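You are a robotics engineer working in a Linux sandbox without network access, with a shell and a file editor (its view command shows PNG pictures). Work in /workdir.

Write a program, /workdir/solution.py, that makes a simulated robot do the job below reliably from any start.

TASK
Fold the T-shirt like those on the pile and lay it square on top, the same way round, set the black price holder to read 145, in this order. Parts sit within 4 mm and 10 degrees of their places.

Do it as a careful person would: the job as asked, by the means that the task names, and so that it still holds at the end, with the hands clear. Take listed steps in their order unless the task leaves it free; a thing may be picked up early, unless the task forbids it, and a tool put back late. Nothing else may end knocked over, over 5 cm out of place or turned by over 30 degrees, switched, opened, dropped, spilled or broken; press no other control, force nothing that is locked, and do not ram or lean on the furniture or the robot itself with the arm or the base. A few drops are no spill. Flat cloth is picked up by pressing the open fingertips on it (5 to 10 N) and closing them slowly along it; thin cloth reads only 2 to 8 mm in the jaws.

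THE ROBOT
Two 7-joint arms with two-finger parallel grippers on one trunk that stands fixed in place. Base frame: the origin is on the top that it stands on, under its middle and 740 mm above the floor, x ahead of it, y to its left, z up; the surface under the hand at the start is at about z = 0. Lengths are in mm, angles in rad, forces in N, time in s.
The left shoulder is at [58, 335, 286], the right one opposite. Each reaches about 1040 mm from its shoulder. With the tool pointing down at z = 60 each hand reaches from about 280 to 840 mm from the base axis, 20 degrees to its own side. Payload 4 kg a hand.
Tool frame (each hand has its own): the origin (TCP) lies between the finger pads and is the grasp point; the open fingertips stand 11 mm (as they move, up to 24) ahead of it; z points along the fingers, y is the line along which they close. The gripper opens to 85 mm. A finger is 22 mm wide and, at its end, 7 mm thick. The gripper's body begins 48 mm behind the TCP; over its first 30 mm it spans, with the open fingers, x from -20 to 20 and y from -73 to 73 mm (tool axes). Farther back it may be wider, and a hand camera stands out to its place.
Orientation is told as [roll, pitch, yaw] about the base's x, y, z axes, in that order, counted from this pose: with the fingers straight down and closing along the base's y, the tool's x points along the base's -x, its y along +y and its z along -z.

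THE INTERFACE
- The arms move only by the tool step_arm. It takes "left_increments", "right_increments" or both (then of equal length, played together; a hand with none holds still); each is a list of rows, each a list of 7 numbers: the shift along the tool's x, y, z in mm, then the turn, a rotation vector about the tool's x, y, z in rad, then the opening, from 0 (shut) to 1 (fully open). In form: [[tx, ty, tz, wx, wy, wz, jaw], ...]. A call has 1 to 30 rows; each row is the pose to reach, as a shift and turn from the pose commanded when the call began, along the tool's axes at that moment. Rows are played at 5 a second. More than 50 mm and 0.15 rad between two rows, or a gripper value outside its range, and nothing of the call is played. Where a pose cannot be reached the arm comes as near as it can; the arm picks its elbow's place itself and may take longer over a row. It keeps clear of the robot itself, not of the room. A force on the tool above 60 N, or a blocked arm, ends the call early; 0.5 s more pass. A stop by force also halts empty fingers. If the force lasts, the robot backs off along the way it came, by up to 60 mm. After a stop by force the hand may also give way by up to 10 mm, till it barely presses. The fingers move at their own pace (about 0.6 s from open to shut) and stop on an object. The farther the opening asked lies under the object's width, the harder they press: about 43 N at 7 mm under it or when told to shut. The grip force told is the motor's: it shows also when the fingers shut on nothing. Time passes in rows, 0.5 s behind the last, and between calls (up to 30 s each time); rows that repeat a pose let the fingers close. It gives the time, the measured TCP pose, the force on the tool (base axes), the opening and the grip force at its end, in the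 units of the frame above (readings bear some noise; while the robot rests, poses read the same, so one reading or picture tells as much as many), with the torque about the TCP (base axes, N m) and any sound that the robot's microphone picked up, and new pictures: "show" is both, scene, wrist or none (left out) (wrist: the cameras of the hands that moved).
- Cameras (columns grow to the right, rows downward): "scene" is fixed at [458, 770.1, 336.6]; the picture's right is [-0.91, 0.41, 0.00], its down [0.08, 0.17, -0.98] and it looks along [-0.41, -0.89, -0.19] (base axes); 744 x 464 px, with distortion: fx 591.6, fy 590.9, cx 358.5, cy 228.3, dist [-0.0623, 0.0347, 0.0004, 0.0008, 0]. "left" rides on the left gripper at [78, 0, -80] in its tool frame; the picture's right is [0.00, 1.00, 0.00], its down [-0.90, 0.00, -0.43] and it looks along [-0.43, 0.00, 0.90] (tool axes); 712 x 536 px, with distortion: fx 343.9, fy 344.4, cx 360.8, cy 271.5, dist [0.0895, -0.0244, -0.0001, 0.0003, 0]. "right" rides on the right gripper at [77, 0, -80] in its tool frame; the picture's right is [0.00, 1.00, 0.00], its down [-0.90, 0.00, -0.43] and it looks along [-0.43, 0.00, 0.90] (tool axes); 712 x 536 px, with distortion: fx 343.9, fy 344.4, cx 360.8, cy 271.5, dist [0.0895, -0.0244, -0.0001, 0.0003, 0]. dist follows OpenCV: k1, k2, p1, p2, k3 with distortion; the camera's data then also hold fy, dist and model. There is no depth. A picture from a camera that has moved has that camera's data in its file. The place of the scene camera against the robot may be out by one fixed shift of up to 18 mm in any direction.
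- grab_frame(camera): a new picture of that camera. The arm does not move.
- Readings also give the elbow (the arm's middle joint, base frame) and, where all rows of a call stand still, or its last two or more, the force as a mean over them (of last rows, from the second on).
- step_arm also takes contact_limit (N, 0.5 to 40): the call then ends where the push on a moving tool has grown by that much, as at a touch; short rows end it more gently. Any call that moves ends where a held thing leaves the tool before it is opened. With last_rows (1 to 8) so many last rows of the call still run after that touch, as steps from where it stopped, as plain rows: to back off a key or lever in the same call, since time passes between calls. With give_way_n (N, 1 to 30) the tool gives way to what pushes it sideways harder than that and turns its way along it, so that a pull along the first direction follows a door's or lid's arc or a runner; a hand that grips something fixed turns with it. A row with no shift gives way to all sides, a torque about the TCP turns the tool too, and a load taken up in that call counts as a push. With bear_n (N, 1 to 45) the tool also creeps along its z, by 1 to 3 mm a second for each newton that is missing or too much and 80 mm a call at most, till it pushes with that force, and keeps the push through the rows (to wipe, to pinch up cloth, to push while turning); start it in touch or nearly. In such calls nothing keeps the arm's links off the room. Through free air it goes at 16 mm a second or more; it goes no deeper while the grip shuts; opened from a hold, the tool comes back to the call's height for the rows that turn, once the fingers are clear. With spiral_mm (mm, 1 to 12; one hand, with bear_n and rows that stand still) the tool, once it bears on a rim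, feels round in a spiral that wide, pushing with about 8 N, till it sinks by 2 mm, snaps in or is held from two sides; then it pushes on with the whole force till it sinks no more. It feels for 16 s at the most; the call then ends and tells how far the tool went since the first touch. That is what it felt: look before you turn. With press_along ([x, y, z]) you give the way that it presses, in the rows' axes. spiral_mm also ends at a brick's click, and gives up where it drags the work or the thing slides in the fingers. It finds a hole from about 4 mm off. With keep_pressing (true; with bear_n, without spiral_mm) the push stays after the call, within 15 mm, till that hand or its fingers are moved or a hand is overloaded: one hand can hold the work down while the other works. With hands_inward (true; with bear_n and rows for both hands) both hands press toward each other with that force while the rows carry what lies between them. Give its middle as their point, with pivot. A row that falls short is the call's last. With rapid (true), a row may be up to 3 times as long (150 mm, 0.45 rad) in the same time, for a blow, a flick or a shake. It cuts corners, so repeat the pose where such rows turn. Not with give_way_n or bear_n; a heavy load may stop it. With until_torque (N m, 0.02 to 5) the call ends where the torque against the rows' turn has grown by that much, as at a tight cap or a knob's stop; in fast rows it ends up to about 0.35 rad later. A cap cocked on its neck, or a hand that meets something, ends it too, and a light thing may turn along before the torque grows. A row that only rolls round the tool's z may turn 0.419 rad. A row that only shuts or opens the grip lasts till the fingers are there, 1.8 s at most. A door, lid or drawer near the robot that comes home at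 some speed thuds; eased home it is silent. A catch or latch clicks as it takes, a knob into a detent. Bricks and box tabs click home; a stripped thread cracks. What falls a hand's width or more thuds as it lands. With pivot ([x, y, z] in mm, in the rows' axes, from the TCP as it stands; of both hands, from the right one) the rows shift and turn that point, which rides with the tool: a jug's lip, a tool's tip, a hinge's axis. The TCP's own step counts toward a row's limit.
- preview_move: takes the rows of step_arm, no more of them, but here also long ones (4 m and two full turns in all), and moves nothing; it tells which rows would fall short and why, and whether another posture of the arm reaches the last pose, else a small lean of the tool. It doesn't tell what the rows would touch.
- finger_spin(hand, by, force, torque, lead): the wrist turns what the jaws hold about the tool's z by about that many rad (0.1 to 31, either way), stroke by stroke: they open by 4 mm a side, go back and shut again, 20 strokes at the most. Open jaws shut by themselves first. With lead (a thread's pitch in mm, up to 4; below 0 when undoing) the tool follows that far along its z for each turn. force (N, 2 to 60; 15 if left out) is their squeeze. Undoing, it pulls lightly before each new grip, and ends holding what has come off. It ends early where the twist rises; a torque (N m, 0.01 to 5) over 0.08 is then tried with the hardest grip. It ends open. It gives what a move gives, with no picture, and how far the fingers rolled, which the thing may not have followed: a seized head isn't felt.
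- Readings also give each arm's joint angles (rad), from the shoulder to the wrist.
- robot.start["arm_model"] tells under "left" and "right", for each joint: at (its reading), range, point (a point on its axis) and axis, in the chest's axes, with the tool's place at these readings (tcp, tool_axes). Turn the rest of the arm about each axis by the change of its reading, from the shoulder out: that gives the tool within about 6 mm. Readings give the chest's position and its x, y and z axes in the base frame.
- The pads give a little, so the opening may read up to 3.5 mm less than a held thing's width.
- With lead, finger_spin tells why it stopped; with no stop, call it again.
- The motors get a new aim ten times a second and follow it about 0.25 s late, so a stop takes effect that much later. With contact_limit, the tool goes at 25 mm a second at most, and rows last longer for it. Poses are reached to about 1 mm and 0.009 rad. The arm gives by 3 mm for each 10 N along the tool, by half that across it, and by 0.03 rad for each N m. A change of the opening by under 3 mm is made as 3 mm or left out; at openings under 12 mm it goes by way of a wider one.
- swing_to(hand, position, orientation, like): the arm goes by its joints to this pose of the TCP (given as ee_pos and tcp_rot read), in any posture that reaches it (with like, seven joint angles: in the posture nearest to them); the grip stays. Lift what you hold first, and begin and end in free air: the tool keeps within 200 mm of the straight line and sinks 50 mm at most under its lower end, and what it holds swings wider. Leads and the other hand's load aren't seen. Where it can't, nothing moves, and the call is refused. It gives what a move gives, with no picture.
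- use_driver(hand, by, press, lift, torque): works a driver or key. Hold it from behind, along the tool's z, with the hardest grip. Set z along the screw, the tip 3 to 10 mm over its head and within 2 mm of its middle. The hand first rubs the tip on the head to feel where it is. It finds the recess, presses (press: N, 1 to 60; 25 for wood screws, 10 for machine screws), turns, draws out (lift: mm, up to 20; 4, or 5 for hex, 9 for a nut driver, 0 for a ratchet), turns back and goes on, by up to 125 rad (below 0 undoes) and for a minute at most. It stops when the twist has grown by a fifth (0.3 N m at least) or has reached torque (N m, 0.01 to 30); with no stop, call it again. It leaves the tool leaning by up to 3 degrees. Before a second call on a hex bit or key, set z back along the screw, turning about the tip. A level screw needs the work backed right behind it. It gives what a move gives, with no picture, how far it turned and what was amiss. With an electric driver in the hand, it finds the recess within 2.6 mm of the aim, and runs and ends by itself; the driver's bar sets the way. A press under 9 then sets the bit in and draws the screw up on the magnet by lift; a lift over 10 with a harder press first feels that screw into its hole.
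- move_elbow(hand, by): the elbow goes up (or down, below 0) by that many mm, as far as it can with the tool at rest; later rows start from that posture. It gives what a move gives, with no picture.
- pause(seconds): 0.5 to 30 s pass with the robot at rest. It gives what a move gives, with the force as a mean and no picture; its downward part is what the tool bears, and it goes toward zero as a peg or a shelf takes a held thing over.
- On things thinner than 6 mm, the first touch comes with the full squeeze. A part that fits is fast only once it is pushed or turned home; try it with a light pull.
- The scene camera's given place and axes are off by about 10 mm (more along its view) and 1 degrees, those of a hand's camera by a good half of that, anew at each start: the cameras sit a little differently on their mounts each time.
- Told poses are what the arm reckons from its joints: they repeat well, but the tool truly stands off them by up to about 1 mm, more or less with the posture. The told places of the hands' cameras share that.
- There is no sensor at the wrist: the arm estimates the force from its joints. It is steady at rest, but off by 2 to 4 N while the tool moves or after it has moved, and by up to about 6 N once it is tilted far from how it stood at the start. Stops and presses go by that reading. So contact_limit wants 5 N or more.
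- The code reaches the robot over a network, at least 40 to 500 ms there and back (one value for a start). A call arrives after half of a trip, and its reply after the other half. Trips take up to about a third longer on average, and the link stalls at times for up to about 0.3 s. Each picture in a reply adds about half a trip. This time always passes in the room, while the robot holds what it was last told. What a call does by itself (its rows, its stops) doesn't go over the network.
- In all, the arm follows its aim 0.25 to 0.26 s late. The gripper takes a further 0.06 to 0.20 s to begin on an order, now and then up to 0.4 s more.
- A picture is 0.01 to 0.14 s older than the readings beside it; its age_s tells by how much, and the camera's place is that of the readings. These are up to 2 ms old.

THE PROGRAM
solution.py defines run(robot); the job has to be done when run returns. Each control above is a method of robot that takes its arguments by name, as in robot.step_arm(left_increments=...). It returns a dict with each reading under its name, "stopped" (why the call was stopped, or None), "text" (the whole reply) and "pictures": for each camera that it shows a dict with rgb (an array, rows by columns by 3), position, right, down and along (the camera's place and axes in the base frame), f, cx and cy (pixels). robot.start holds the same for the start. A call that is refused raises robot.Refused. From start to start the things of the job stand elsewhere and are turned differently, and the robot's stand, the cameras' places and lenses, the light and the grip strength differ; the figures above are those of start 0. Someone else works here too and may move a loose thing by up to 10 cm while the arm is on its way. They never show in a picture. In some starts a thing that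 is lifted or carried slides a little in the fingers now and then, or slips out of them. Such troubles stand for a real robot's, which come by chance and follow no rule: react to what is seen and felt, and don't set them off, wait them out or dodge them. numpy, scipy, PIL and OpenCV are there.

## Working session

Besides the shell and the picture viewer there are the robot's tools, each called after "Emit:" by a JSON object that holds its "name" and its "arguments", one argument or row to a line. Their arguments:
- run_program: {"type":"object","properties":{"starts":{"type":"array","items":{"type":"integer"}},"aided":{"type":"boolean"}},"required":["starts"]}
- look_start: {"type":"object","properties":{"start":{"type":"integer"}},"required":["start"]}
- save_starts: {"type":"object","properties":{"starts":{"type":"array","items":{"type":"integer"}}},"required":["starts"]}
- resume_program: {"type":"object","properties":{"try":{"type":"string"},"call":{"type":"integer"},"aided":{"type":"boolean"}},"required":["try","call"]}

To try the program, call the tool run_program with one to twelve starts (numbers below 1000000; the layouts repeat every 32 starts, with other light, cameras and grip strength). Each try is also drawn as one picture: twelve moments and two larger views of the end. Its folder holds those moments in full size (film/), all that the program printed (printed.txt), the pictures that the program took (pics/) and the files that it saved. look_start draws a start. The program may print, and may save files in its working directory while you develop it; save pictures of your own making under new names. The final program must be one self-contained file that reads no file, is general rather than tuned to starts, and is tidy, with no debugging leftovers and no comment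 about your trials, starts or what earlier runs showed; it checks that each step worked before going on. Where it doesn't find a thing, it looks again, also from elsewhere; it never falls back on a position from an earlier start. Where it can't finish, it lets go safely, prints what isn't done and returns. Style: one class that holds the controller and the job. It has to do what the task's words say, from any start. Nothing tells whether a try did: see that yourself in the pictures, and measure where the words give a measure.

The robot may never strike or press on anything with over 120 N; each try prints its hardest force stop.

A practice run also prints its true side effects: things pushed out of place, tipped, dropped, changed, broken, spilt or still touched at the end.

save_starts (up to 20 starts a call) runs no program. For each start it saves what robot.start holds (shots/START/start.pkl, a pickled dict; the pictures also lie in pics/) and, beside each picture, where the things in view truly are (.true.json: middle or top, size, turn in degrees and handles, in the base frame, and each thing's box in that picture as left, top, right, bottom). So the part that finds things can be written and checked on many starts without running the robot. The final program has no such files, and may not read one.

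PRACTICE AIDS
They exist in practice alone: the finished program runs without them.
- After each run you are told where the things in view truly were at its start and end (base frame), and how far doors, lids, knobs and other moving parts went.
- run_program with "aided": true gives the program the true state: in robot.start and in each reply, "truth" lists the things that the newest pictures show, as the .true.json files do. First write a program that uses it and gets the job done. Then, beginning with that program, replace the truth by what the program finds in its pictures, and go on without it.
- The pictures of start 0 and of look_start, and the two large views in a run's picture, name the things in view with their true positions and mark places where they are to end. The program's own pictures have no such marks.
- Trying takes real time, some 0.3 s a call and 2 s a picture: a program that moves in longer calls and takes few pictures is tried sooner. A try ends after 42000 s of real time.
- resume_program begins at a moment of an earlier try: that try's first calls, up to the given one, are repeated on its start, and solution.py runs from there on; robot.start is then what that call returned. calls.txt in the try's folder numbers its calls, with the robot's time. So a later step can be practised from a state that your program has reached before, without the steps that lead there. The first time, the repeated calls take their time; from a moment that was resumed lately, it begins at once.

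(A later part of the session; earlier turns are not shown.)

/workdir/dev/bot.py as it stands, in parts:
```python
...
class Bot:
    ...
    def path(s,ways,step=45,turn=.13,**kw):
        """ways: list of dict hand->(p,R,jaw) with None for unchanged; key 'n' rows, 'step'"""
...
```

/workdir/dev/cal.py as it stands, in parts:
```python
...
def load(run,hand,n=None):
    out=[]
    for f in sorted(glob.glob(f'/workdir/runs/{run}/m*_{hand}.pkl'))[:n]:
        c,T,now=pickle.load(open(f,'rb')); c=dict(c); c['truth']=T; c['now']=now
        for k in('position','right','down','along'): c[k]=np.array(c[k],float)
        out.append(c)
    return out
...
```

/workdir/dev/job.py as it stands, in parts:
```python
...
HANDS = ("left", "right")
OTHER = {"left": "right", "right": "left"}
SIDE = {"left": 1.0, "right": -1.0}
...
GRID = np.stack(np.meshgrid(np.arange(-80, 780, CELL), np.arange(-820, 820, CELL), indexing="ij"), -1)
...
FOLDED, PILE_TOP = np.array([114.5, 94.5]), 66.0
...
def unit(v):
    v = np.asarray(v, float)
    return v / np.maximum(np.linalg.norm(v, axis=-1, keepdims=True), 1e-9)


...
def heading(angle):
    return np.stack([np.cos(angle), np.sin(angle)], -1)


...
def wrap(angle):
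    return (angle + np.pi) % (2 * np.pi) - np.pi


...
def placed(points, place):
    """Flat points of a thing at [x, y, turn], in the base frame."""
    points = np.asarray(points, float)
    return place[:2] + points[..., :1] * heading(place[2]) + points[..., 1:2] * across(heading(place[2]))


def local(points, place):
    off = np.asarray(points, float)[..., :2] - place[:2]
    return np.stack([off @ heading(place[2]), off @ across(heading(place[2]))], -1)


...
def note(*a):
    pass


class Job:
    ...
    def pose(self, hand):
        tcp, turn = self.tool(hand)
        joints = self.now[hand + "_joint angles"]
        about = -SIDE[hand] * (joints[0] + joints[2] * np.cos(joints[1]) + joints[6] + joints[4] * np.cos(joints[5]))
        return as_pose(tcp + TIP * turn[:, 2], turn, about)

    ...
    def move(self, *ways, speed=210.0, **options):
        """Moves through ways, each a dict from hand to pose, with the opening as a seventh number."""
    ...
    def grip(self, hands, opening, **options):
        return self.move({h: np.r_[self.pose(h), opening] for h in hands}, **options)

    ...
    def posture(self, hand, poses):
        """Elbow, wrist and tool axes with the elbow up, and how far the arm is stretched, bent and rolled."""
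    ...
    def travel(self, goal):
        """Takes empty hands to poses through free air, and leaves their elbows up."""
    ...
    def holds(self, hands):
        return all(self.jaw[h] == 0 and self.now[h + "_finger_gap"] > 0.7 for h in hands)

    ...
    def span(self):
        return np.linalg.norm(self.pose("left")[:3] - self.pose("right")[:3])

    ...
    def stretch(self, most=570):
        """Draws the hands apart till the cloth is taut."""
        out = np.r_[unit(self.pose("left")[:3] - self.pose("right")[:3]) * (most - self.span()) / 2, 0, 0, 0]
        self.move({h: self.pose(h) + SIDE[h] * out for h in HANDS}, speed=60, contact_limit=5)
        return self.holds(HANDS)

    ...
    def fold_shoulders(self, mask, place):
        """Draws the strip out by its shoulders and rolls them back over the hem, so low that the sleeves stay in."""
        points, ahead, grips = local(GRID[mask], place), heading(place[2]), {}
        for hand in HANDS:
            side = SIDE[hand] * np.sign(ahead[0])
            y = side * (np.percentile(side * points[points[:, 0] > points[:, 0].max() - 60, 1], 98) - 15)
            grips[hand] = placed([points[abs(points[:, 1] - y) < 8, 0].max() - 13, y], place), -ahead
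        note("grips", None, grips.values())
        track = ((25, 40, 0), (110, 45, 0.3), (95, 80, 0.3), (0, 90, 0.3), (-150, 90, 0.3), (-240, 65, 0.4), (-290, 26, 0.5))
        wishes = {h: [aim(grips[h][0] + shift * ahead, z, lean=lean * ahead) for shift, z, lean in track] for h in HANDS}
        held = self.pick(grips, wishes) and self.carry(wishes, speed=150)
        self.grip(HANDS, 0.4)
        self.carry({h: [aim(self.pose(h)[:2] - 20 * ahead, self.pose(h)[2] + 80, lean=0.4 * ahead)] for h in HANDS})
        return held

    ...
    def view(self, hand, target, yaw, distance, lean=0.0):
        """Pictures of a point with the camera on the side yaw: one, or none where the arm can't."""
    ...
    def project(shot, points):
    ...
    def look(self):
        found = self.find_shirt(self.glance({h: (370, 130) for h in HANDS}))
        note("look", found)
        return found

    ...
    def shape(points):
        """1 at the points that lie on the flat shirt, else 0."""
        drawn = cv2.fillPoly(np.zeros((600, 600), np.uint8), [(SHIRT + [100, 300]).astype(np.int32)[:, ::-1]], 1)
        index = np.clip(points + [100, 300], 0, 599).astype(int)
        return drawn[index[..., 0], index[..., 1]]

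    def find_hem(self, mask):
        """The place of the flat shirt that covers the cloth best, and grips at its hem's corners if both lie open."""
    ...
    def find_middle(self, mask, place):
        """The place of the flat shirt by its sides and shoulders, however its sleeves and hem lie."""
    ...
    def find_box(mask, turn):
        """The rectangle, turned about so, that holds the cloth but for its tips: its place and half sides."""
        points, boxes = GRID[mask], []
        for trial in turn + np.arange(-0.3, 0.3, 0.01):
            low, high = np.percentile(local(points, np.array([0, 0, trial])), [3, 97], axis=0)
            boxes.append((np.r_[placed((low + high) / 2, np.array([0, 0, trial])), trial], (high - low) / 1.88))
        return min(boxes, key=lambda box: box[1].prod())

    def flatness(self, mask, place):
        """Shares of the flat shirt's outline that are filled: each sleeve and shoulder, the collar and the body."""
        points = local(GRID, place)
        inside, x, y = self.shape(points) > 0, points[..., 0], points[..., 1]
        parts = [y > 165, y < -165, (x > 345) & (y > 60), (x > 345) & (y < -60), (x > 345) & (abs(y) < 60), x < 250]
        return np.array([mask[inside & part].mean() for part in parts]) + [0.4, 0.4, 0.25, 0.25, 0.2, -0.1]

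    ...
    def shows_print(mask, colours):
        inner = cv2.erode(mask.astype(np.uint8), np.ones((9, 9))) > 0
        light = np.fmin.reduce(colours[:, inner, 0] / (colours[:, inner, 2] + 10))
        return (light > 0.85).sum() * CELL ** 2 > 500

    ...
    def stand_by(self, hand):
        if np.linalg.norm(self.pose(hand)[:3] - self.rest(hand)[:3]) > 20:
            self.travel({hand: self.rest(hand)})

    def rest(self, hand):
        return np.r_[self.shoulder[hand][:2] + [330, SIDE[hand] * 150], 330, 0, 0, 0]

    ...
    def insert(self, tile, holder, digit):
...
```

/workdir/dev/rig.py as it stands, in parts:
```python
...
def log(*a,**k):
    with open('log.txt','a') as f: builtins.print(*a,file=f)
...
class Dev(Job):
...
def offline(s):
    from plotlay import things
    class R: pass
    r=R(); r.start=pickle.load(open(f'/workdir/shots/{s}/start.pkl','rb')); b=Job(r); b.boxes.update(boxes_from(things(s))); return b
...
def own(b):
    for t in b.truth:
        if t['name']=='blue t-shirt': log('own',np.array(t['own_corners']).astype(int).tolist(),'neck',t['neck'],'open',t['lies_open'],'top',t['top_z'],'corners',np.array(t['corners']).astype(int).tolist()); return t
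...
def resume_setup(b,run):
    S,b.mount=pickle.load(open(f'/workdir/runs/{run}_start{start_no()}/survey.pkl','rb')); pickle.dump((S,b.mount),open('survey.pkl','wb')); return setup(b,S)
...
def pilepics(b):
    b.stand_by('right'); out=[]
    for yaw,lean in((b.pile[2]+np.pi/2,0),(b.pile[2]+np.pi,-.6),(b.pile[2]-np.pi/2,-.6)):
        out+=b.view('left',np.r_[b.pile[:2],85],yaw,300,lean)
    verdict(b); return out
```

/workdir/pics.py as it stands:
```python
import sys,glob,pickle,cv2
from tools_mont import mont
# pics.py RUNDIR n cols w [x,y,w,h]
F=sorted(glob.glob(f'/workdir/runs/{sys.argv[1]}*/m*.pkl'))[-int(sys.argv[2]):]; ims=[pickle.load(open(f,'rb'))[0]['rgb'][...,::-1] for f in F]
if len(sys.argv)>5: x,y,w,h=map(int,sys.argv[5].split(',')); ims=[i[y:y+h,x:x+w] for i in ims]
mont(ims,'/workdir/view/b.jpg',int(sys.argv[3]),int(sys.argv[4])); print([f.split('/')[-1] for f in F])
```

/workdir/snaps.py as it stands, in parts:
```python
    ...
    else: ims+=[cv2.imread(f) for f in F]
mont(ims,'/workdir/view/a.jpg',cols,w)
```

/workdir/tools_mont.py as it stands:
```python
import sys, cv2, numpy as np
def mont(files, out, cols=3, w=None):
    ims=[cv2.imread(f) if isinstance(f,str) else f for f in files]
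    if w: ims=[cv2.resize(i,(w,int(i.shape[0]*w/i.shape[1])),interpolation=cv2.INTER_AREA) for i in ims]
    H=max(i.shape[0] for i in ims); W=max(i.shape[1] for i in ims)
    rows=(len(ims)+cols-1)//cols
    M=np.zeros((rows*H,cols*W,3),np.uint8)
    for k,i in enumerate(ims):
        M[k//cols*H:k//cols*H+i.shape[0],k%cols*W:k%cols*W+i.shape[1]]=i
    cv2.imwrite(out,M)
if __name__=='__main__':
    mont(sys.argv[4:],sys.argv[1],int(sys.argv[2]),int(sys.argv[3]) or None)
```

View /workdir/view/b.jpg

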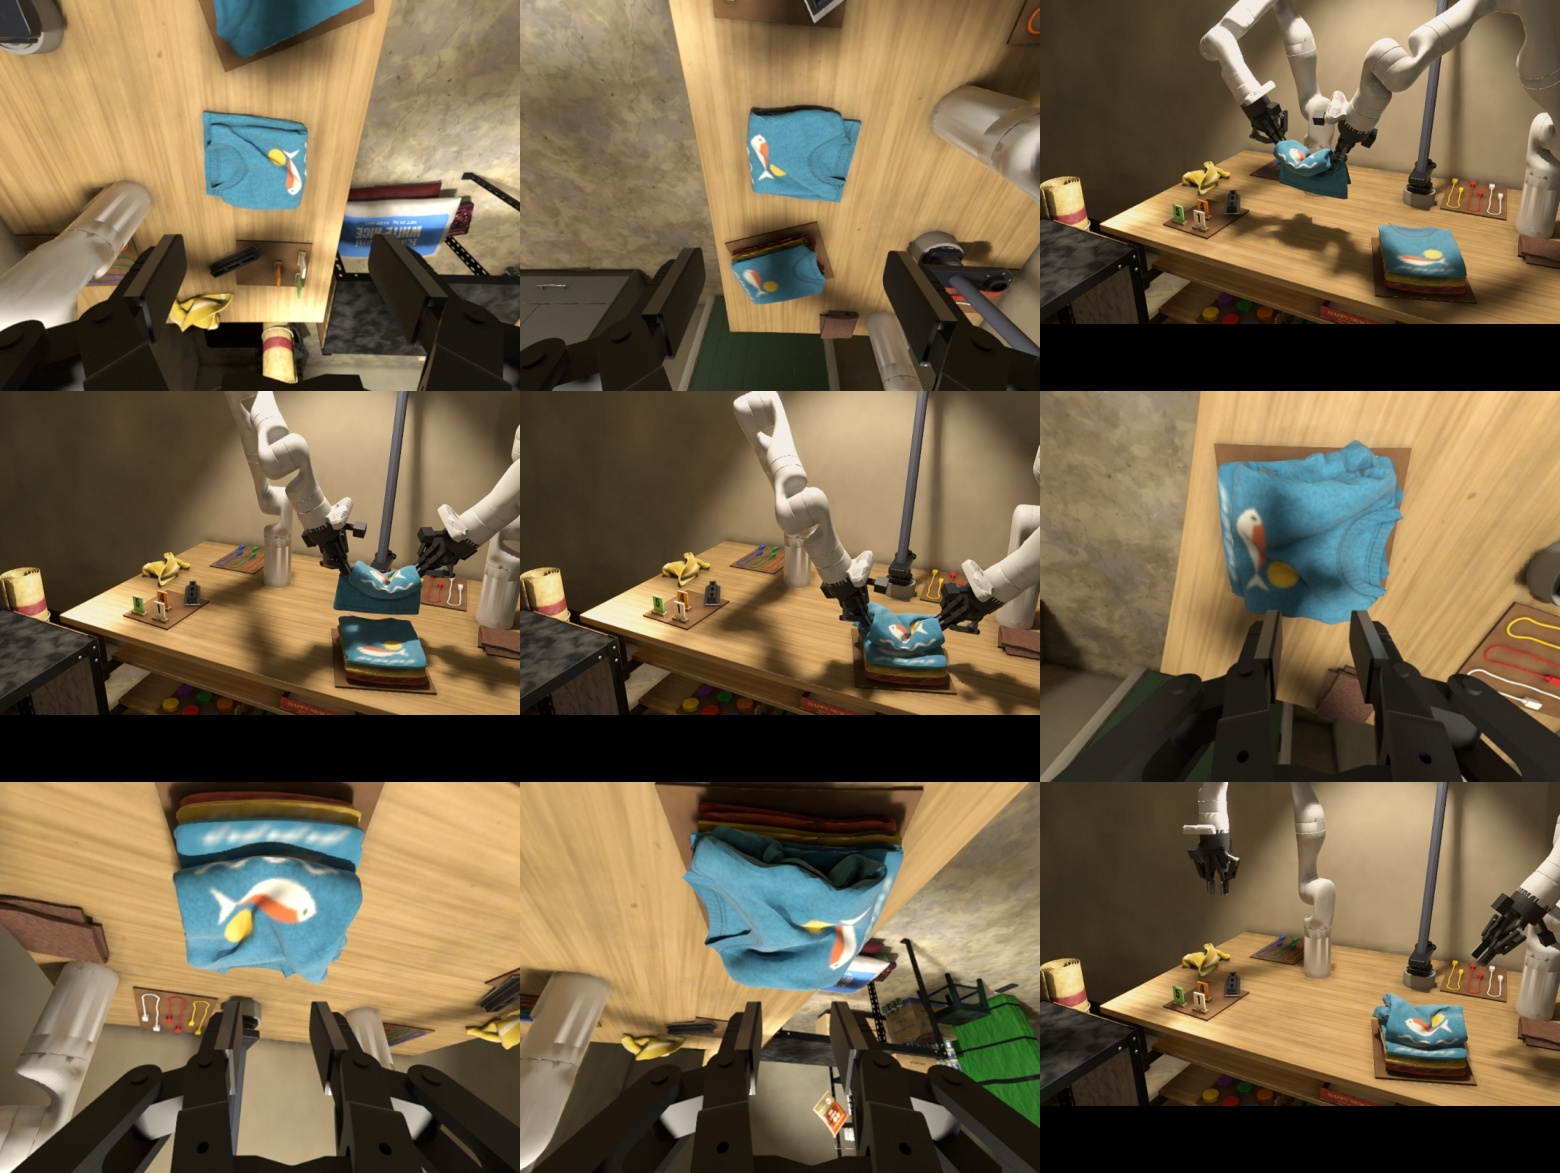

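```bash
cd /workdir && python3 - <<'E'
s=open('dev/job.py').read()
s=s.replace('self.now[h + "_finger_gap"] > 0.7','self.now[h + "_finger_gap"] > 1.4')
s=s.replace("0].max() - 13, y], place), -ahead","0].max() - 18, y], place), -ahead")
s=s.replace("((25, 40, 0), (110, 45, 0.3), (95, 80, 0.3), (0, 90, 0.3), (-150, 90, 0.3), (-240, 65, 0.4), (-290, 26, 0.5))","((25, 40, 0), (135, 50, 0.3), (120, 100, 0.3), (20, 125, 0.3), (-150, 120, 0.3), (-250, 75, 0.4), (-312, 26, 0.5))")
open('dev/job.py','w').write(s)
r=open('dev/rig.py').read()
r=r.replace("    b.stand_by('right'); out=[]\n","    b.grip(HANDS,1.0); b.stand_by('right'); out=[]\n")
open('dev/rig.py','w').write(r)
E
cat > dev/exp.py <<'E'
from rig import *
def run(robot):
    b=Dev(robot); resume_setup(b,'033'); b.film=1; b.lane=-233
    m,_=b.look(); p,half=b.find_box(m,0); log('STRIP',p,half)
    b.fold_shoulders(m,p); m,_=b.look(); own(b)
    q,half=b.find_box(m,p[2]+np.pi); log('BOX',q,half)
    for yaw,lean in((np.pi/2,-.7),(0,-.7),(-np.pi/2,-.7)): b.view('right',np.r_[q[:2],20],yaw,270,lean)
E
```

```text
(no output)
```

Emit:
{"name": "resume_program", "arguments": {
  "try": "035_start9",
  "call": 69,
  "aided": true
}}

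```text
start 9: the program ran to its end; ended at 235 s after 24 calls; force stops 0; side effects: none; picture: runs/039_start9/film.png
truly, at the start (base frame, mm): blue t-shirt middle [300.0, -197.0, 32.0], its own corners (two of the hem, then the upper outer ends) [[304.0, -276.0, 1.0], [295.0, -204.0, 1.0], [398.0, -148.0, 1.0], [223.0, -252.0, 1.0]], the middle of its top edge [322.0, -113.0, 5.0], 20% lying open; price holder middle [283.0, -529.0, 17.0], turned -147.0 degrees; number tile middle [463.0, -514.0, 35.0], turned 87.0 degrees; number tile middle [401.0, -551.0, 35.0], turned 87.0 degrees; number tile middle [459.0, -594.0, 35.0], turned 87.0 degrees; folded t-shirt middle [383.0, 67.0, 58.0], turned 108.0 degrees; folded t-shirt middle [387.0, 67.0, 37.0], turned 109.0 degrees; number board middle [386.0, -550.0, 8.0], turned 87.0 degrees; folded t-shirt middle [377.0, 68.0, 16.0], turned 107.0 degrees; shirt board middle [382.0, 68.0, 3.0], turned 108.0 degrees
truly, at the end (base frame, mm): blue t-shirt middle [334.0, -232.0, 15.0], its own corners (two of the hem, then the upper outer ends) [[263.0, -263.0, 7.0], [249.0, -195.0, 12.0], [328.0, -240.0, 12.0], [331.0, -282.0, 14.0]], the middle of its top edge [227.0, -224.0, 2.0], 26% lying open; price holder middle [283.0, -529.0, 17.0], turned -147.0 degrees; number tile middle [463.0, -514.0, 35.0], turned 87.0 degrees; number tile middle [401.0, -551.0, 35.0], turned 87.0 degrees; number tile middle [459.0, -594.0, 35.0], turned 87.0 degrees; number board middle [386.0, -550.0, 8.0], turned 87.0 degrees; folded t-shirt middle [383.0, 67.0, 58.0], turned 108.0 degrees; folded t-shirt middle [387.0, 67.0, 37.0], turned 109.0 degrees; folded t-shirt middle [377.0, 68.0, 16.0],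 turned 107.0 degrees; shirt board middle [382.0, 68.0, 3.0], turned 108.0 degrees; facecloth middle [154.0, -730.0, 24.0], its own corners [[175.0, -798.0, 18.0], [119.0, -743.0, 3.0], [85.0, -780.0, 9.0], [270.0, -663.0, 13.0]], 21% lying open
```

```bash
cd /workdir; grep -E "^(own|BOX|VERD|SCOOP|STRIP|pick|carry)" runs/039_start9/log.txt | cut -c1-220; grep -E "g[0-9]\.[0-9]" runs/039_start9/log.txt | cut -c1-150; python3 pics.py 039 5 3 480 130,60,460,330; tail -12 runs/039_start9/calls.txt
```

```text
STRIP [ 359.69 -258.73   -0.14] [209.66  87.09]
pick cost 5.0 worst 0.4 l [-1.68,0.11,0.06] [-1.68,0.1,0.04] [-1.66,0.11,0.11] [-1.64,0.17,0.45] [-1.62,0.15,0.45] [-1.6,0.13,0.4] [-1.57,0.16,0.38] [-1.51,0.22,0.41] [-1.42,0.12,0.38] ; r [-1.74,-0.03,0.0] [-1.74,-0.03,
own [[263, -263, 7], [249, -195, 12], [328, -240, 12], [331, -282, 14]] neck [227.0, -224.0, 2.0] open 0.26 top 39.0 corners [[238, -324, 10], [437, -309, 12], [421, -144, 16], [218, -152, 20]]
BOX [ 328.3  -229.54    3.21] [102.34  89.94]
[7] step t=187.8 T=151 l[556,-214,5][-1.67,0.11,0.04]F[-3,0,8]g8.4 r[541,-359,4][-1.75,-0.03,0.01]F[1,1,8]g1.9  
[8] step t=193.8 T=223 l[246,-166,21][-1.4,0.17,0.34]F[0,-2,0]g3.7 r[229,-317,24][-1.73,0.06,-0.25]F[2,2,3]g0.3  
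['m013_left.pkl', 'm014_right.pkl', 'm018_right.pkl', 'm021_right.pkl', 'm024_right.pkl']
82 205.4 s grab_frame
83 205.6 s grab_frame
84 212.3 s step_arm
85 218.2 s step_arm
86 221.1 s swing_to
87 221.1 s grab_frame
88 227.8 s step_arm
89 228.9 s step_arm
90 229.0 s grab_frame
91 232.2 s step_arm
92 234.7 s swing_to
93 234.8 s grab_frame
```

View /workdir/view/b.jpg

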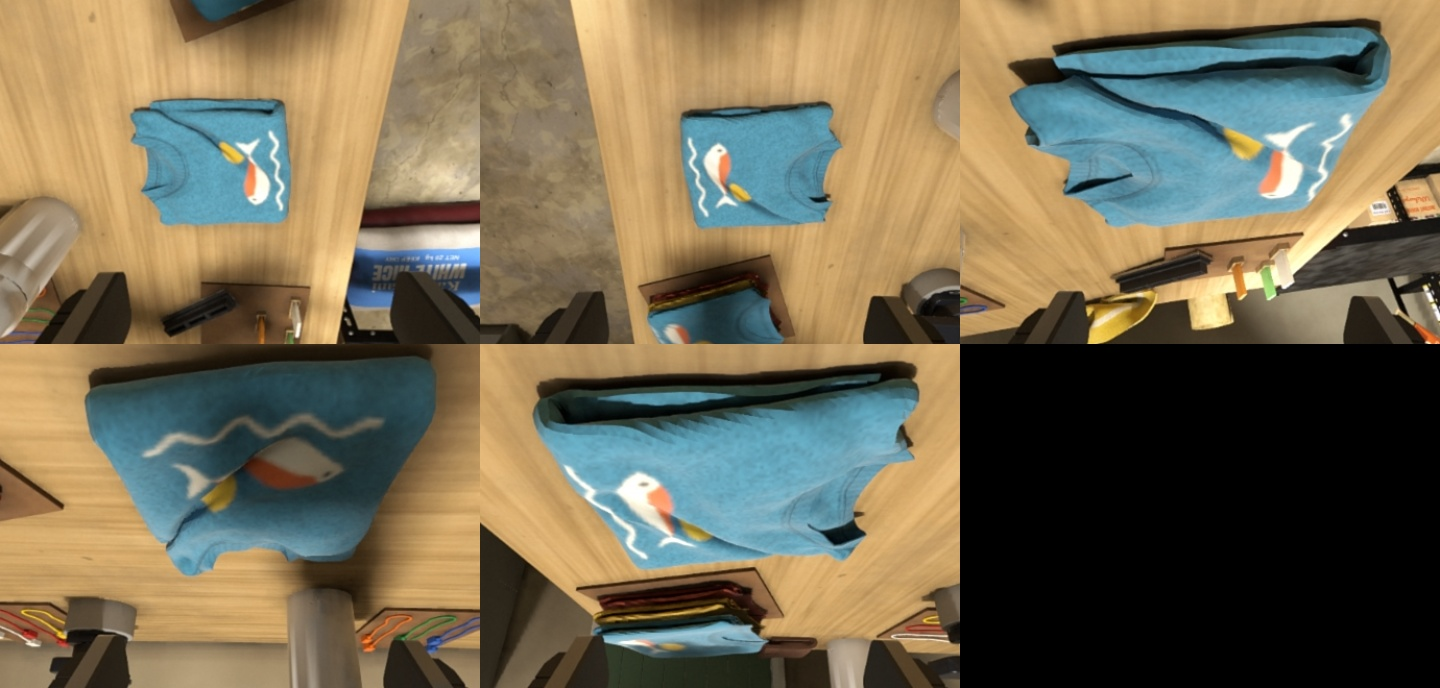

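```bash
cd /workdir
cat > dev/xfer.py <<'E'
from rig import *
def scoops(self, packet, half, at, lay, tilts=(0.55,0.7,0.85), depth=24):
    here = np.r_[placed([at, 0], packet), packet[2]]
    there = np.r_[placed([at, 0], self.pile), packet[2] + wrap(self.pile[2] - packet[2])]
    top=PILE_TOP+lay[0][1]
    stations = [(here, 0, -62, 80, 0), (here, 0, -62, 10, 0), (here, 0, 0, 10, 0), (here, 0, 0, 60, 0), (here, np.sign(lay[0][0])*20, 0, top, lay[0][2])]
    stations += [(there, a, 0, PILE_TOP+z, r) for a,z,r in lay]
    stations += [(there, 0, -60, PILE_TOP + 30, 0), (there, 0, -60, PILE_TOP + 130, 0)]
    ways = {}
    for hand in HANDS:
        side, options = SIDE[hand] * np.sign(np.cos(packet[2])), []
        for toe, tilt, camera in itertools.product(np.arange(-0.7, 0.71, 0.1), tilts, (0, np.pi)):
            way = []
            for place, ahead, reach, z, roll in stations:
                inward = side * (toe - np.pi / 2)
                yaw = inward + side * np.pi * (0.5 + roll) + camera
                way.append(np.r_[placed([ahead, side * (half[1] - depth)] + reach * heading(inward), place), z, place[2] + yaw, tilt * heading(inward - yaw)])
            way = np.array(way)
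            way[:, 3] -= 2 * np.pi * np.round(self.posture(hand, way)[5].mean() / (2 * np.pi))
            away = np.broadcast_to(self.rest(OTHER[hand]), way.shape)
            strain = self.strain({hand: way, OTHER[hand]: away}).max()
            options.append((strain + 25 * abs(toe) ** 2 + 40 * abs(tilt - tilts[-1]) + 2 * abs(self.posture(hand, way)[5]).max(), strain, way, toe, tilt, camera))
        ways[hand] = min(options, key=lambda option: option[0])
        job.note("scoop", (hand, np.round([*ways[hand][:2], *ways[hand][3:]], 2)))
    return [{h: ways[h][2][k] for h in HANDS} for k in range(len(stations))]
def transfer(self, ways, opening=.6, slack=3):
    self.travel({h: np.r_[ways[0][h], opening] for h in HANDS})
    self.move({h: ways[1][h] + [0, 0, 28, 0, 0, 0] for h in HANDS})
    for hand in HANDS:
        self.move({hand: ways[1][hand]}, speed=25, contact_limit=5)
    level = {h: np.r_[ways[2][h][:2], self.pose(h)[2], ways[2][h][3:]] for h in HANDS}
    self.move(level, speed=60)
    self.grip(HANDS, 0.0)
    self.move(ways[3], speed=150)
    before=self.span(); self.stretch(before+44); extra=(self.span()-before)/2-slack; log('EXTRA',extra,self.span())
    for way in ways[4:]:
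        out=np.r_[unit(way['left'][:2]-way['right'][:2])*extra,0,0,0,0]
        for h in HANDS: way[h]=way[h]+SIDE[h]*out
    self.move(*ways[4:6], speed=150)
    job.note("scene")
    self.move(*ways[6:-3], speed=120)
    job.note("scene")
    self.move(ways[-3], speed=120)
    self.grip(HANDS, 0.4)
    self.move(*ways[-2:], speed=120)
def run_no(): return int(os.getcwd().split('/')[-1][:3])
E
cat > dev/exp.py <<'E'
from xfer import *
def run(robot):
    b=Dev(robot); resume_setup(b,'033'); b.film=1; b.lane=-233
    q,half=np.array([328.3,-229.5,3.21]),np.array([104.,90])
    at,lay=[(52,[(-165,205,0),(-160,160,0),(-90,125,0),(-35,70,0),(0,24,0)]),
            (-6,[(80,160,0),(75,120,0),(35,75,0),(5,45,0),(0,24,0)]),
            (-36,[(135,190,0),(125,150,0),(65,105,0),(20,60,0),(0,24,0)])][run_no()-40]
    transfer(b,scoops(b,q,half,at,lay)); pilepics(b)
E
```

```text
(no output)
```

Emit:
{"name": "resume_program", "arguments": {
  "try": "039_start9",
  "call": 83,
  "aided": true
}}

```text
start 9: the program ran to its end; ended at 277 s after 25 calls; force stops 0; side effects: none; picture: runs/040_start9/film.png
truly, at the start (base frame, mm): blue t-shirt middle [300.0, -197.0, 32.0], its own corners (two of the hem, then the upper outer ends) [[304.0, -276.0, 1.0], [295.0, -204.0, 1.0], [398.0, -148.0, 1.0], [223.0, -252.0, 1.0]], the middle of its top edge [322.0, -113.0, 5.0], 20% lying open; price holder middle [283.0, -529.0, 17.0], turned -147.0 degrees; number tile middle [463.0, -514.0, 35.0], turned 87.0 degrees; number tile middle [401.0, -551.0, 35.0], turned 87.0 degrees; number tile middle [459.0, -594.0, 35.0], turned 87.0 degrees; folded t-shirt middle [383.0, 67.0, 58.0], turned 108.0 degrees; folded t-shirt middle [387.0, 67.0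, 37.0], turned 109.0 degrees; number board middle [386.0, -550.0, 8.0], turned 87.0 degrees; folded t-shirt middle [377.0, 68.0, 16.0], turned 107.0 degrees; shirt board middle [382.0, 68.0, 3.0], turned 108.0 degrees
truly, at the end (base frame, mm): blue t-shirt middle [477.0, -19.0, 36.0], its own corners (two of the hem, then the upper outer ends) [[390.0, -43.0, 22.0], [477.0, -16.0, 6.0], [540.0, 33.0, 8.0], [440.0, -73.0, 25.0]], the middle of its top edge [404.0, -14.0, 75.0], 20% lying open; price holder middle [283.0, -529.0, 17.0], turned -147.0 degrees; number tile middle [463.0, -514.0, 35.0], turned 87.0 degrees; number tile middle [401.0, -551.0, 35.0], turned 87.0 degrees; number tile middle [459.0, -594.0, 35.0], turned 87.0 degrees; folded t-shirt middle [375.0, 59.0, 58.0], turned 115.0 degrees; folded t-shirt middle [365.0, 61.0, 37.0], turned 111.0 degrees; folded t-shirt middle [360.0, 62.0, 16.0], turned 108.0 degrees; shirt board middle [381.0, 68.0, 3.0], turned 108.0 degrees; brown duster middle [194.0, 347.0, 12.0], its own corners [[230.0, 286.0, 3.0], [239.0, 303.0, 5.0], [258.0, 306.0, 3.0], [242.0, 292.0, 20.0]], 30% lying open; number board middle [386.0, -550.0, 8.0], turned 87.0 degrees
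```

Emit:
{"name": "resume_program", "arguments": {
  "try": "039_start9",
  "call": 83,
  "aided": true
}}

```text
start 9: the program ran to its end; ended at 257 s after 24 calls; force stops 0; side effects: none; picture: runs/041_start9/film.png
truly, at the start (base frame, mm): blue t-shirt middle [300.0, -197.0, 32.0], its own corners (two of the hem, then the upper outer ends) [[304.0, -276.0, 1.0], [295.0, -204.0, 1.0], [398.0, -148.0, 1.0], [223.0, -252.0, 1.0]], the middle of its top edge [322.0, -113.0, 5.0], 20% lying open; price holder middle [283.0, -529.0, 17.0], turned -147.0 degrees; number tile middle [463.0, -514.0, 35.0], turned 87.0 degrees; number tile middle [401.0, -551.0, 35.0], turned 87.0 degrees; number tile middle [459.0, -594.0, 35.0], turned 87.0 degrees; folded t-shirt middle [383.0, 67.0, 58.0], turned 108.0 degrees; folded t-shirt middle [387.0, 67.0, 37.0], turned 109.0 degrees; number board middle [386.0, -550.0, 8.0], turned 87.0 degrees; folded t-shirt middle [377.0, 68.0, 16.0], turned 107.0 degrees; shirt board middle [382.0, 68.0, 3.0], turned 108.0 degrees
truly, at the end (base frame, mm): blue t-shirt middle [378.0, 52.0, 84.0], its own corners (two of the hem, then the upper outer ends) [[336.0, -17.0, 90.0], [295.0, -18.0, 71.0], [298.0, 93.0, 75.0], [404.0, 4.0, 87.0]], the middle of its top edge [286.0, 16.0, 71.0], 27% lying open; price holder middle [283.0, -529.0, 17.0], turned -147.0 degrees; number tile middle [463.0, -514.0, 35.0], turned 87.0 degrees; number tile middle [401.0, -551.0, 35.0], turned 87.0 degrees; number tile middle [459.0, -594.0, 35.0], turned 87.0 degrees; folded t-shirt middle [381.0, 73.0, 58.0], turned 108.0 degrees; folded t-shirt middle [386.0, 70.0, 37.0], turned 109.0 degrees; folded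 t-shirt middle [376.0, 69.0, 16.0], turned 107.0 degrees; shirt board middle [382.0, 68.0, 3.0], turned 108.0 degrees; brown duster middle [194.0, 347.0, 12.0], its own corners [[230.0, 286.0, 3.0], [239.0, 303.0, 5.0], [258.0, 306.0, 3.0], [242.0, 292.0, 20.0]], 30% lying open; number board middle [386.0, -550.0, 8.0], turned 87.0 degrees
```

Emit:
{"name": "resume_program", "arguments": {
  "try": "039_start9",
  "call": 83,
  "aided": true
}}

```text
start 9: the program ran to its end; ended at 262 s after 23 calls; force stops 0; side effects: none; picture: runs/042_start9/film.png
truly, at the start (base frame, mm): blue t-shirt middle [300.0, -197.0, 32.0], its own corners (two of the hem, then the upper outer ends) [[304.0, -276.0, 1.0], [295.0, -204.0, 1.0], [398.0, -148.0, 1.0], [223.0, -252.0, 1.0]], the middle of its top edge [322.0, -113.0, 5.0], 20% lying open; price holder middle [283.0, -529.0, 17.0], turned -147.0 degrees; number tile middle [463.0, -514.0, 35.0], turned 87.0 degrees; number tile middle [401.0, -551.0, 35.0], turned 87.0 degrees; number tile middle [459.0, -594.0, 35.0], turned 87.0 degrees; folded t-shirt middle [383.0, 67.0, 58.0], turned 108.0 degrees; folded t-shirt middle [387.0, 67.0, 37.0], turned 109.0 degrees; number board middle [386.0, -550.0, 8.0], turned 87.0 degrees; folded t-shirt middle [377.0, 68.0, 16.0], turned 107.0 degrees; shirt board middle [382.0, 68.0, 3.0], turned 108.0 degrees
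truly, at the end (base frame, mm): blue t-shirt middle [391.0, 66.0, 84.0], its own corners (two of the hem, then the upper outer ends) [[340.0, -13.0, 73.0], [292.0, 104.0, 70.0], [361.0, 58.0, 73.0], [402.0, 9.0, 87.0]], the middle of its top edge [288.0, 29.0, 70.0], 29% lying open; price holder middle [283.0, -529.0, 17.0], turned -147.0 degrees; number tile middle [463.0, -514.0, 35.0], turned 87.0 degrees; number tile middle [401.0, -551.0, 35.0], turned 87.0 degrees; number tile middle [459.0, -594.0, 35.0], turned 87.0 degrees; folded t-shirt middle [383.0, 67.0, 58.0], turned 108.0 degrees; folded t-shirt middle [387.0, 67.0, 37.0], turned 109.0 degrees; folded t-shirt middle [377.0, 68.0, 16.0], turned 107.0 degrees; shirt board middle [382.0, 68.0, 3.0], turned 108.0 degrees; brown duster middle [194.0, 347.0, 12.0], its own corners [[230.0, 286.0, 3.0], [239.0, 303.0, 5.0], [258.0, 306.0, 3.0], [242.0, 292.0, 20.0]], 30% lying open; number board middle [386.0, -550.0, 8.0], turned 87.0 degrees
```

```bash
cd /workdir; cat > cmp.py <<'E'
import sys,glob,pickle,cv2,numpy as np
sys.path.insert(0,'/workdir/dev')
from job import Job
from tools_mont import mont
# cmp.py n w RUN... : last n pictures of each run, cropped round the own shirt
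ims=[]; n=int(sys.argv[1])
for r in sys.argv[3:]:
  for d in sorted(glob.glob(f'/workdir/runs/{r}*')):
    F=sorted(glob.glob(d+'/m*.pkl'))[-n:]
    for f in F:
        c,t,_=pickle.load(open(f,'rb')); t=[x for x in t or [] if x['name']=='blue t-shirt']
        im=c['rgb'][...,::-1]; H,W=im.shape[:2]; s=220 if 'scene' in f else 340
        u,v=Job.project(c,np.array(t[0]['centre'])) if t else (W/2,H/2-40)
        u=int(np.clip(u-s/2,0,W-s)); v=int(np.clip(v-s/2,0,H-s)); ims.append(cv2.resize(im[v:v+s,u:u+s],(340,340)))
    ims+=[np.zeros((340,340,3),np.uint8)]*(n-len(F))
mont(ims,'/workdir/view/b.jpg',n if n>2 else 6,int(sys.argv[2]))
E
for r in 040 041 042; do grep -E "^(VERD|SCOOP|EXTRA)" runs/${r}_start9/log.txt | cut -c1-220; grep -E "g[0-9]\.[0-9]" runs/${r}_start9/log.txt | grep -oE " g[0-9.]+|\]g[0-9.]+" | tr -d '\n'; echo; done; python3 cmp.py 5 310 040 041 042
```

```text
SCOOP ('left', array([47.76, 43.36,  0.2 ,  0.85,  3.14]))
SCOOP ('right', array([12.72,  5.79,  0.4 ,  0.85,  3.14]))
EXTRA 18.513838386627654 175.0698165117273
VERDICT corners [[-49.0, 202.0], [-175.0, 93.0], [-172.0, 26.0], [88.0, 121.0]] own [[30.0, 99.0], [-61.0, 111.0], [-139.0, 93.0], [-3.0, 147.0]] neck [5.0, 78.0] 75.0 top 101.0 pile [375.0, 59.0, 58.0] 115.0
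]g0.0]g4.7]g0.0]g4.7]g0.0]g4.7]g0.0]g4.7]g0.0]g4.7]g0.0]g4.7
SCOOP ('left', array([44.15, 29.56,  0.7 ,  0.85,  3.14]))
SCOOP ('right', array([10.8 ,  5.79,  0.3 ,  0.85,  3.14]))
EXTRA 9.53334592286464 157.8153563978553
VERDICT corners [[83.0, 119.0], [-85.0, 96.0], [-51.0, -85.0], [86.0, -108.0]] own [[71.0, 72.0], [110.0, 60.0], [73.0, -45.0], [-1.0, 73.0]] neck [108.0, 25.0] 71.0 top 116.0 pile [381.0, 73.0, 58.0] 108.0
]g3.7]g6.5]g3.7]g6.5]g3.7]g6.5]g3.7]g6.5]g3.7]g6.5]g3.7]g6.5
SCOOP ('left', array([37.09, 16.85,  0.7 ,  0.7 ,  3.14]))
SCOOP ('right', array([9.47, 5.79, 0.2 , 0.85, 3.14]))
EXTRA 3.7860934705472715 145.87119242490994
VERDICT corners [[82.0, 113.0], [-102.0, 81.0], [-93.0, -83.0], [91.0, -104.0]] own [[66.0, 63.0], [75.0, -63.0], [24.0, 2.0], [-0.0, 61.0]] neck [102.0, 7.0] 70.0 top 110.0 pile [383.0, 67.0, 58.0] 108.0
]g6.8]g7.8]g6.8]g7.8]g6.8]g7.8]g6.8]g7.8]g6.8]g7.8]g6.8]g7.8
```

View /workdir/view/b.jpg

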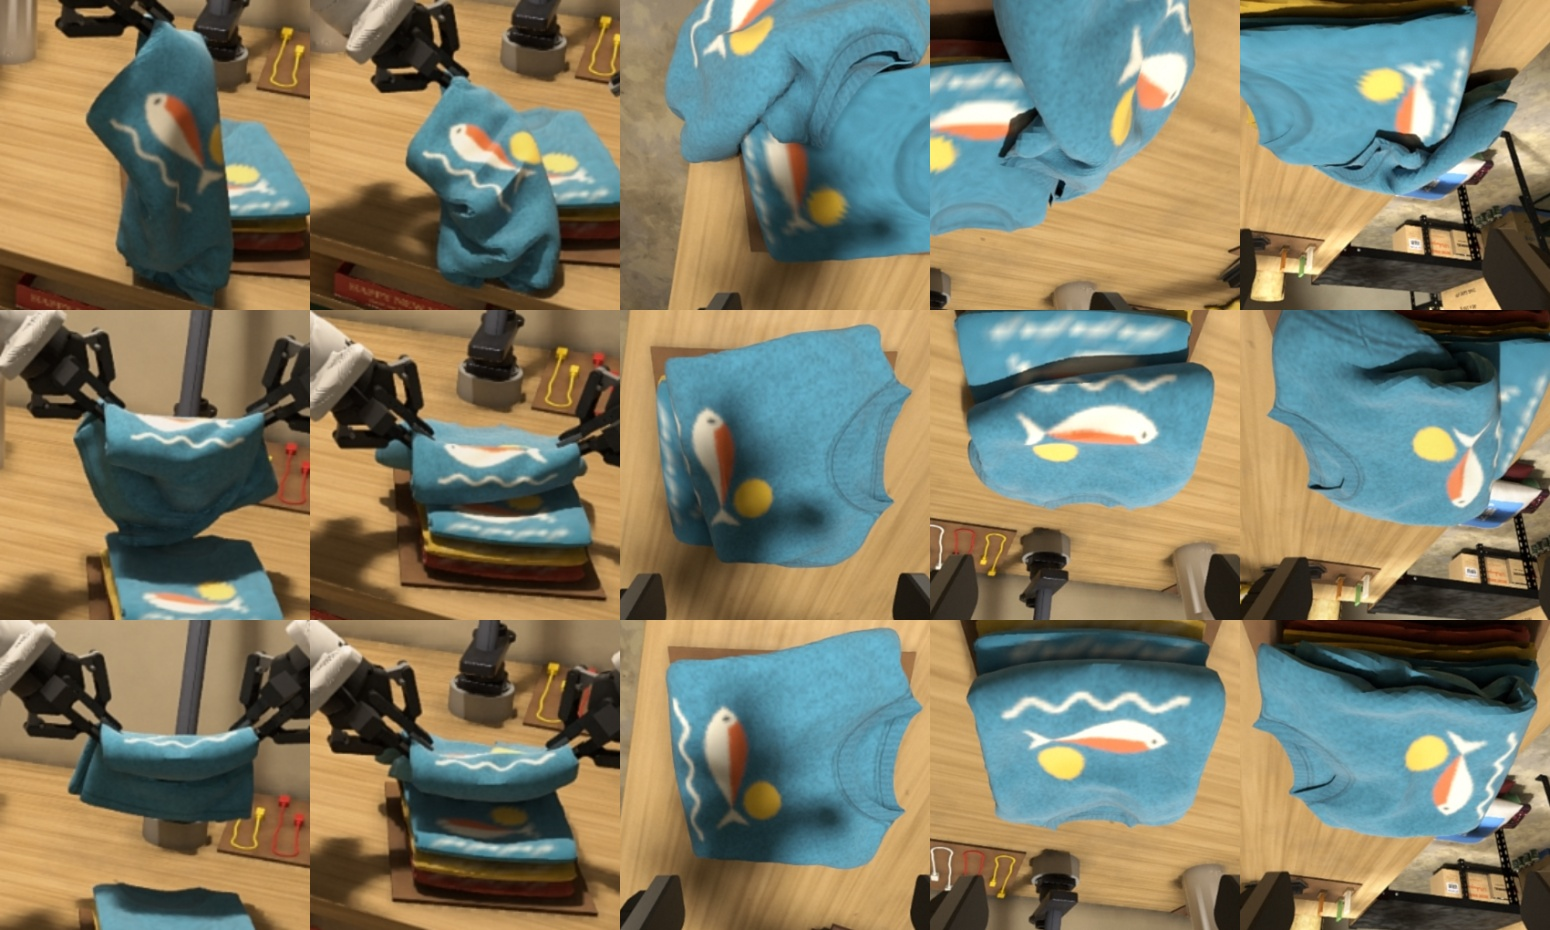

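```bash
cd /workdir
cd dev; cat > t7.py <<'E'
from rig import *
import glob
from tools_mont import mont
ims=[]
for d in sorted(glob.glob('/workdir/runs/033_start*')):
    s=int(d.split('start')[-1]); b=offline(s); b.edge=557; job.note=lambda *a:0
    for f in sorted(glob.glob(d+'/s[0-9]*.pkl')):
        m,v,t,n=pickle.load(open(f,'rb'))
        if n!='look' or m.sum()*4<95000: continue
        V=np.full((len(v),)+GRID.shape[:2]+(3,),np.nan,np.float32); V[:,40:400,100:480]=v
        p,c=b.find_hem(m)
        if c is None or b.shows_print(m,V) or abs(p[2])>.4: continue
        p=b.find_middle(m,p); fl=b.flatness(m,p)-[0.4, 0.4, 0.25, 0.25, 0.2, -0.1]
        out=(m&~(cv2.dilate(b.shape(local(GRID,p)),np.ones((13,13)))>0)).sum()*4
        print(len(ims),s,f[-7:-4],p,fl,out,int(local(GRID[m],p)[:,0].min()))
        im=cv2.imread(f[:-3]+'png')[30:290,30:290].copy(); cv2.putText(im,str(len(ims)),(5,15),0,.6,(0,0,255),2); ims.append(im)
mont(ims,'/workdir/view/a.jpg',6,260)
E
PYTHONPATH=.. python3 t7.py
```

```text
Traceback (most recent call last):
  File "/workdir/dev/t7.py", line 1, in <module>
    from rig import *
  File "/workdir/dev/rig.py", line 2, in <module>
    import numpy as np, cv2, os, time, pickle, json, builtins, sys
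ModuleNotFoundError: No module named 'cv2'
```

View /workdir/view/a.jpg

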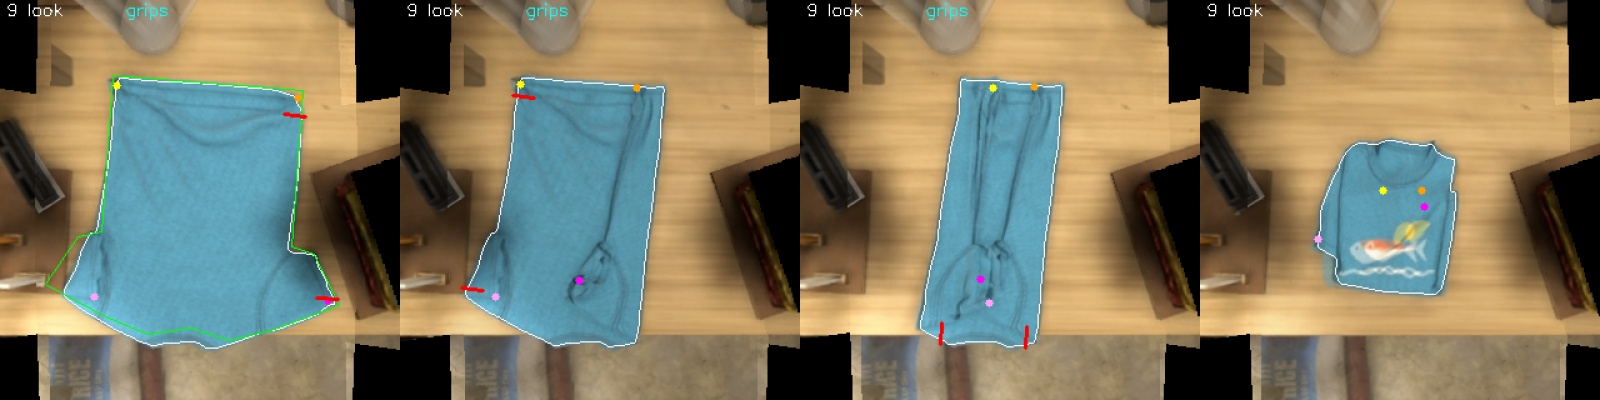

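```bash
cd /workdir/dev; sed -i 's/^import glob/import glob; sys.path.insert(0,"\/workdir")/' t7.py; python3 t7.py
```

```text
0 13 s06 [ 130.76 -235.8    -0.07] [0.85 0.65 0.87 0.78 1.   0.97] 512 -13
1 19 s06 [ 110.54 -288.18    0.22] [0.31 0.89 0.5  0.87 1.   0.85] 484 13
2 19 s07 [ 107.77 -260.28   -0.  ] [0.64 0.85 0.76 0.76 1.   0.89] 224 -1
3 19 s08 [ 126.17 -277.59    0.14] [0.31 0.82 0.72 0.76 1.   0.91] 1012 -4
4 19 s09 [ 123.11 -278.8     0.16] [0.31 0.8  0.74 0.75 1.   0.91] 1380 -8
5 19 s10 [ 120.13 -280.99    0.14] [0.49 0.84 0.79 0.78 1.   0.9 ] 128 1
6 19 s11 [ 115.53 -273.79    0.08] [0.46 0.86 0.77 0.79 1.   0.88] 84 12
7 24 s06 [ 124.79 -214.3    -0.11] [0.29 0.12 0.78 0.63 0.99 0.88] 0 -4
8 24 s07 [ 126.83 -215.12   -0.09] [0.41 0.19 0.86 0.6  0.99 0.92] 0 1
9 24 s08 [ 124.42 -210.25   -0.11] [0.52 0.17 0.9  0.65 0.99 0.92] 0 1
10 24 s09 [ 128.62 -214.96   -0.07] [0.59 0.22 0.88 0.64 0.99 0.93] 0 3
11 24 s10 [ 126.79 -212.43   -0.04] [0.5  0.26 0.89 0.74 1.   0.93] 12 13
12 24 s11 [ 110.62 -224.41    0.07] [0.61 0.51 0.88 0.75 1.   0.93] 0 9
13 4 s06 [ 143.86 -269.78    0.09] [0.12 0.44 0.74 0.65 1.   0.99] 124 -14
14 4 s07 [ 138.59 -244.67    0.  ] [0.2  0.44 0.84 0.61 1.   1.  ] 464 -14
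15 4 s08 [ 141.98 -249.02    0.06] [0.22 0.43 0.88 0.59 1.   0.99] 0 -11
16 4 s09 [ 135.24 -251.52    0.08] [0.23 0.39 0.89 0.53 0.99 0.99] 0 -7
17 4 s10 [ 131.05 -247.41    0.02] [0.29 0.44 0.91 0.61 1.   0.98] 0 -3
18 4 s11 [ 132.55 -247.22    0.04] [0.17 0.56 0.88 0.65 1.   0.98] 4 -10
19 5 s08 [ 102.46 -244.7     0.  ] [0.66 0.65 0.75 0.81 1.   0.88] 164 13
20 5 s09 [ 120.43 -261.56    0.14] [0.24 0.69 0.63 0.77 1.   0.96] 336 -3
21 5 s10 [ 131.74 -244.83    0.  ] [0.62 0.74 0.68 0.79 1.   0.99] 32 -5
22 9 s06 [ 140.3  -270.26    0.07] [0.46 0.64 0.85 0.58 1.   0.99] 1256 -16
```

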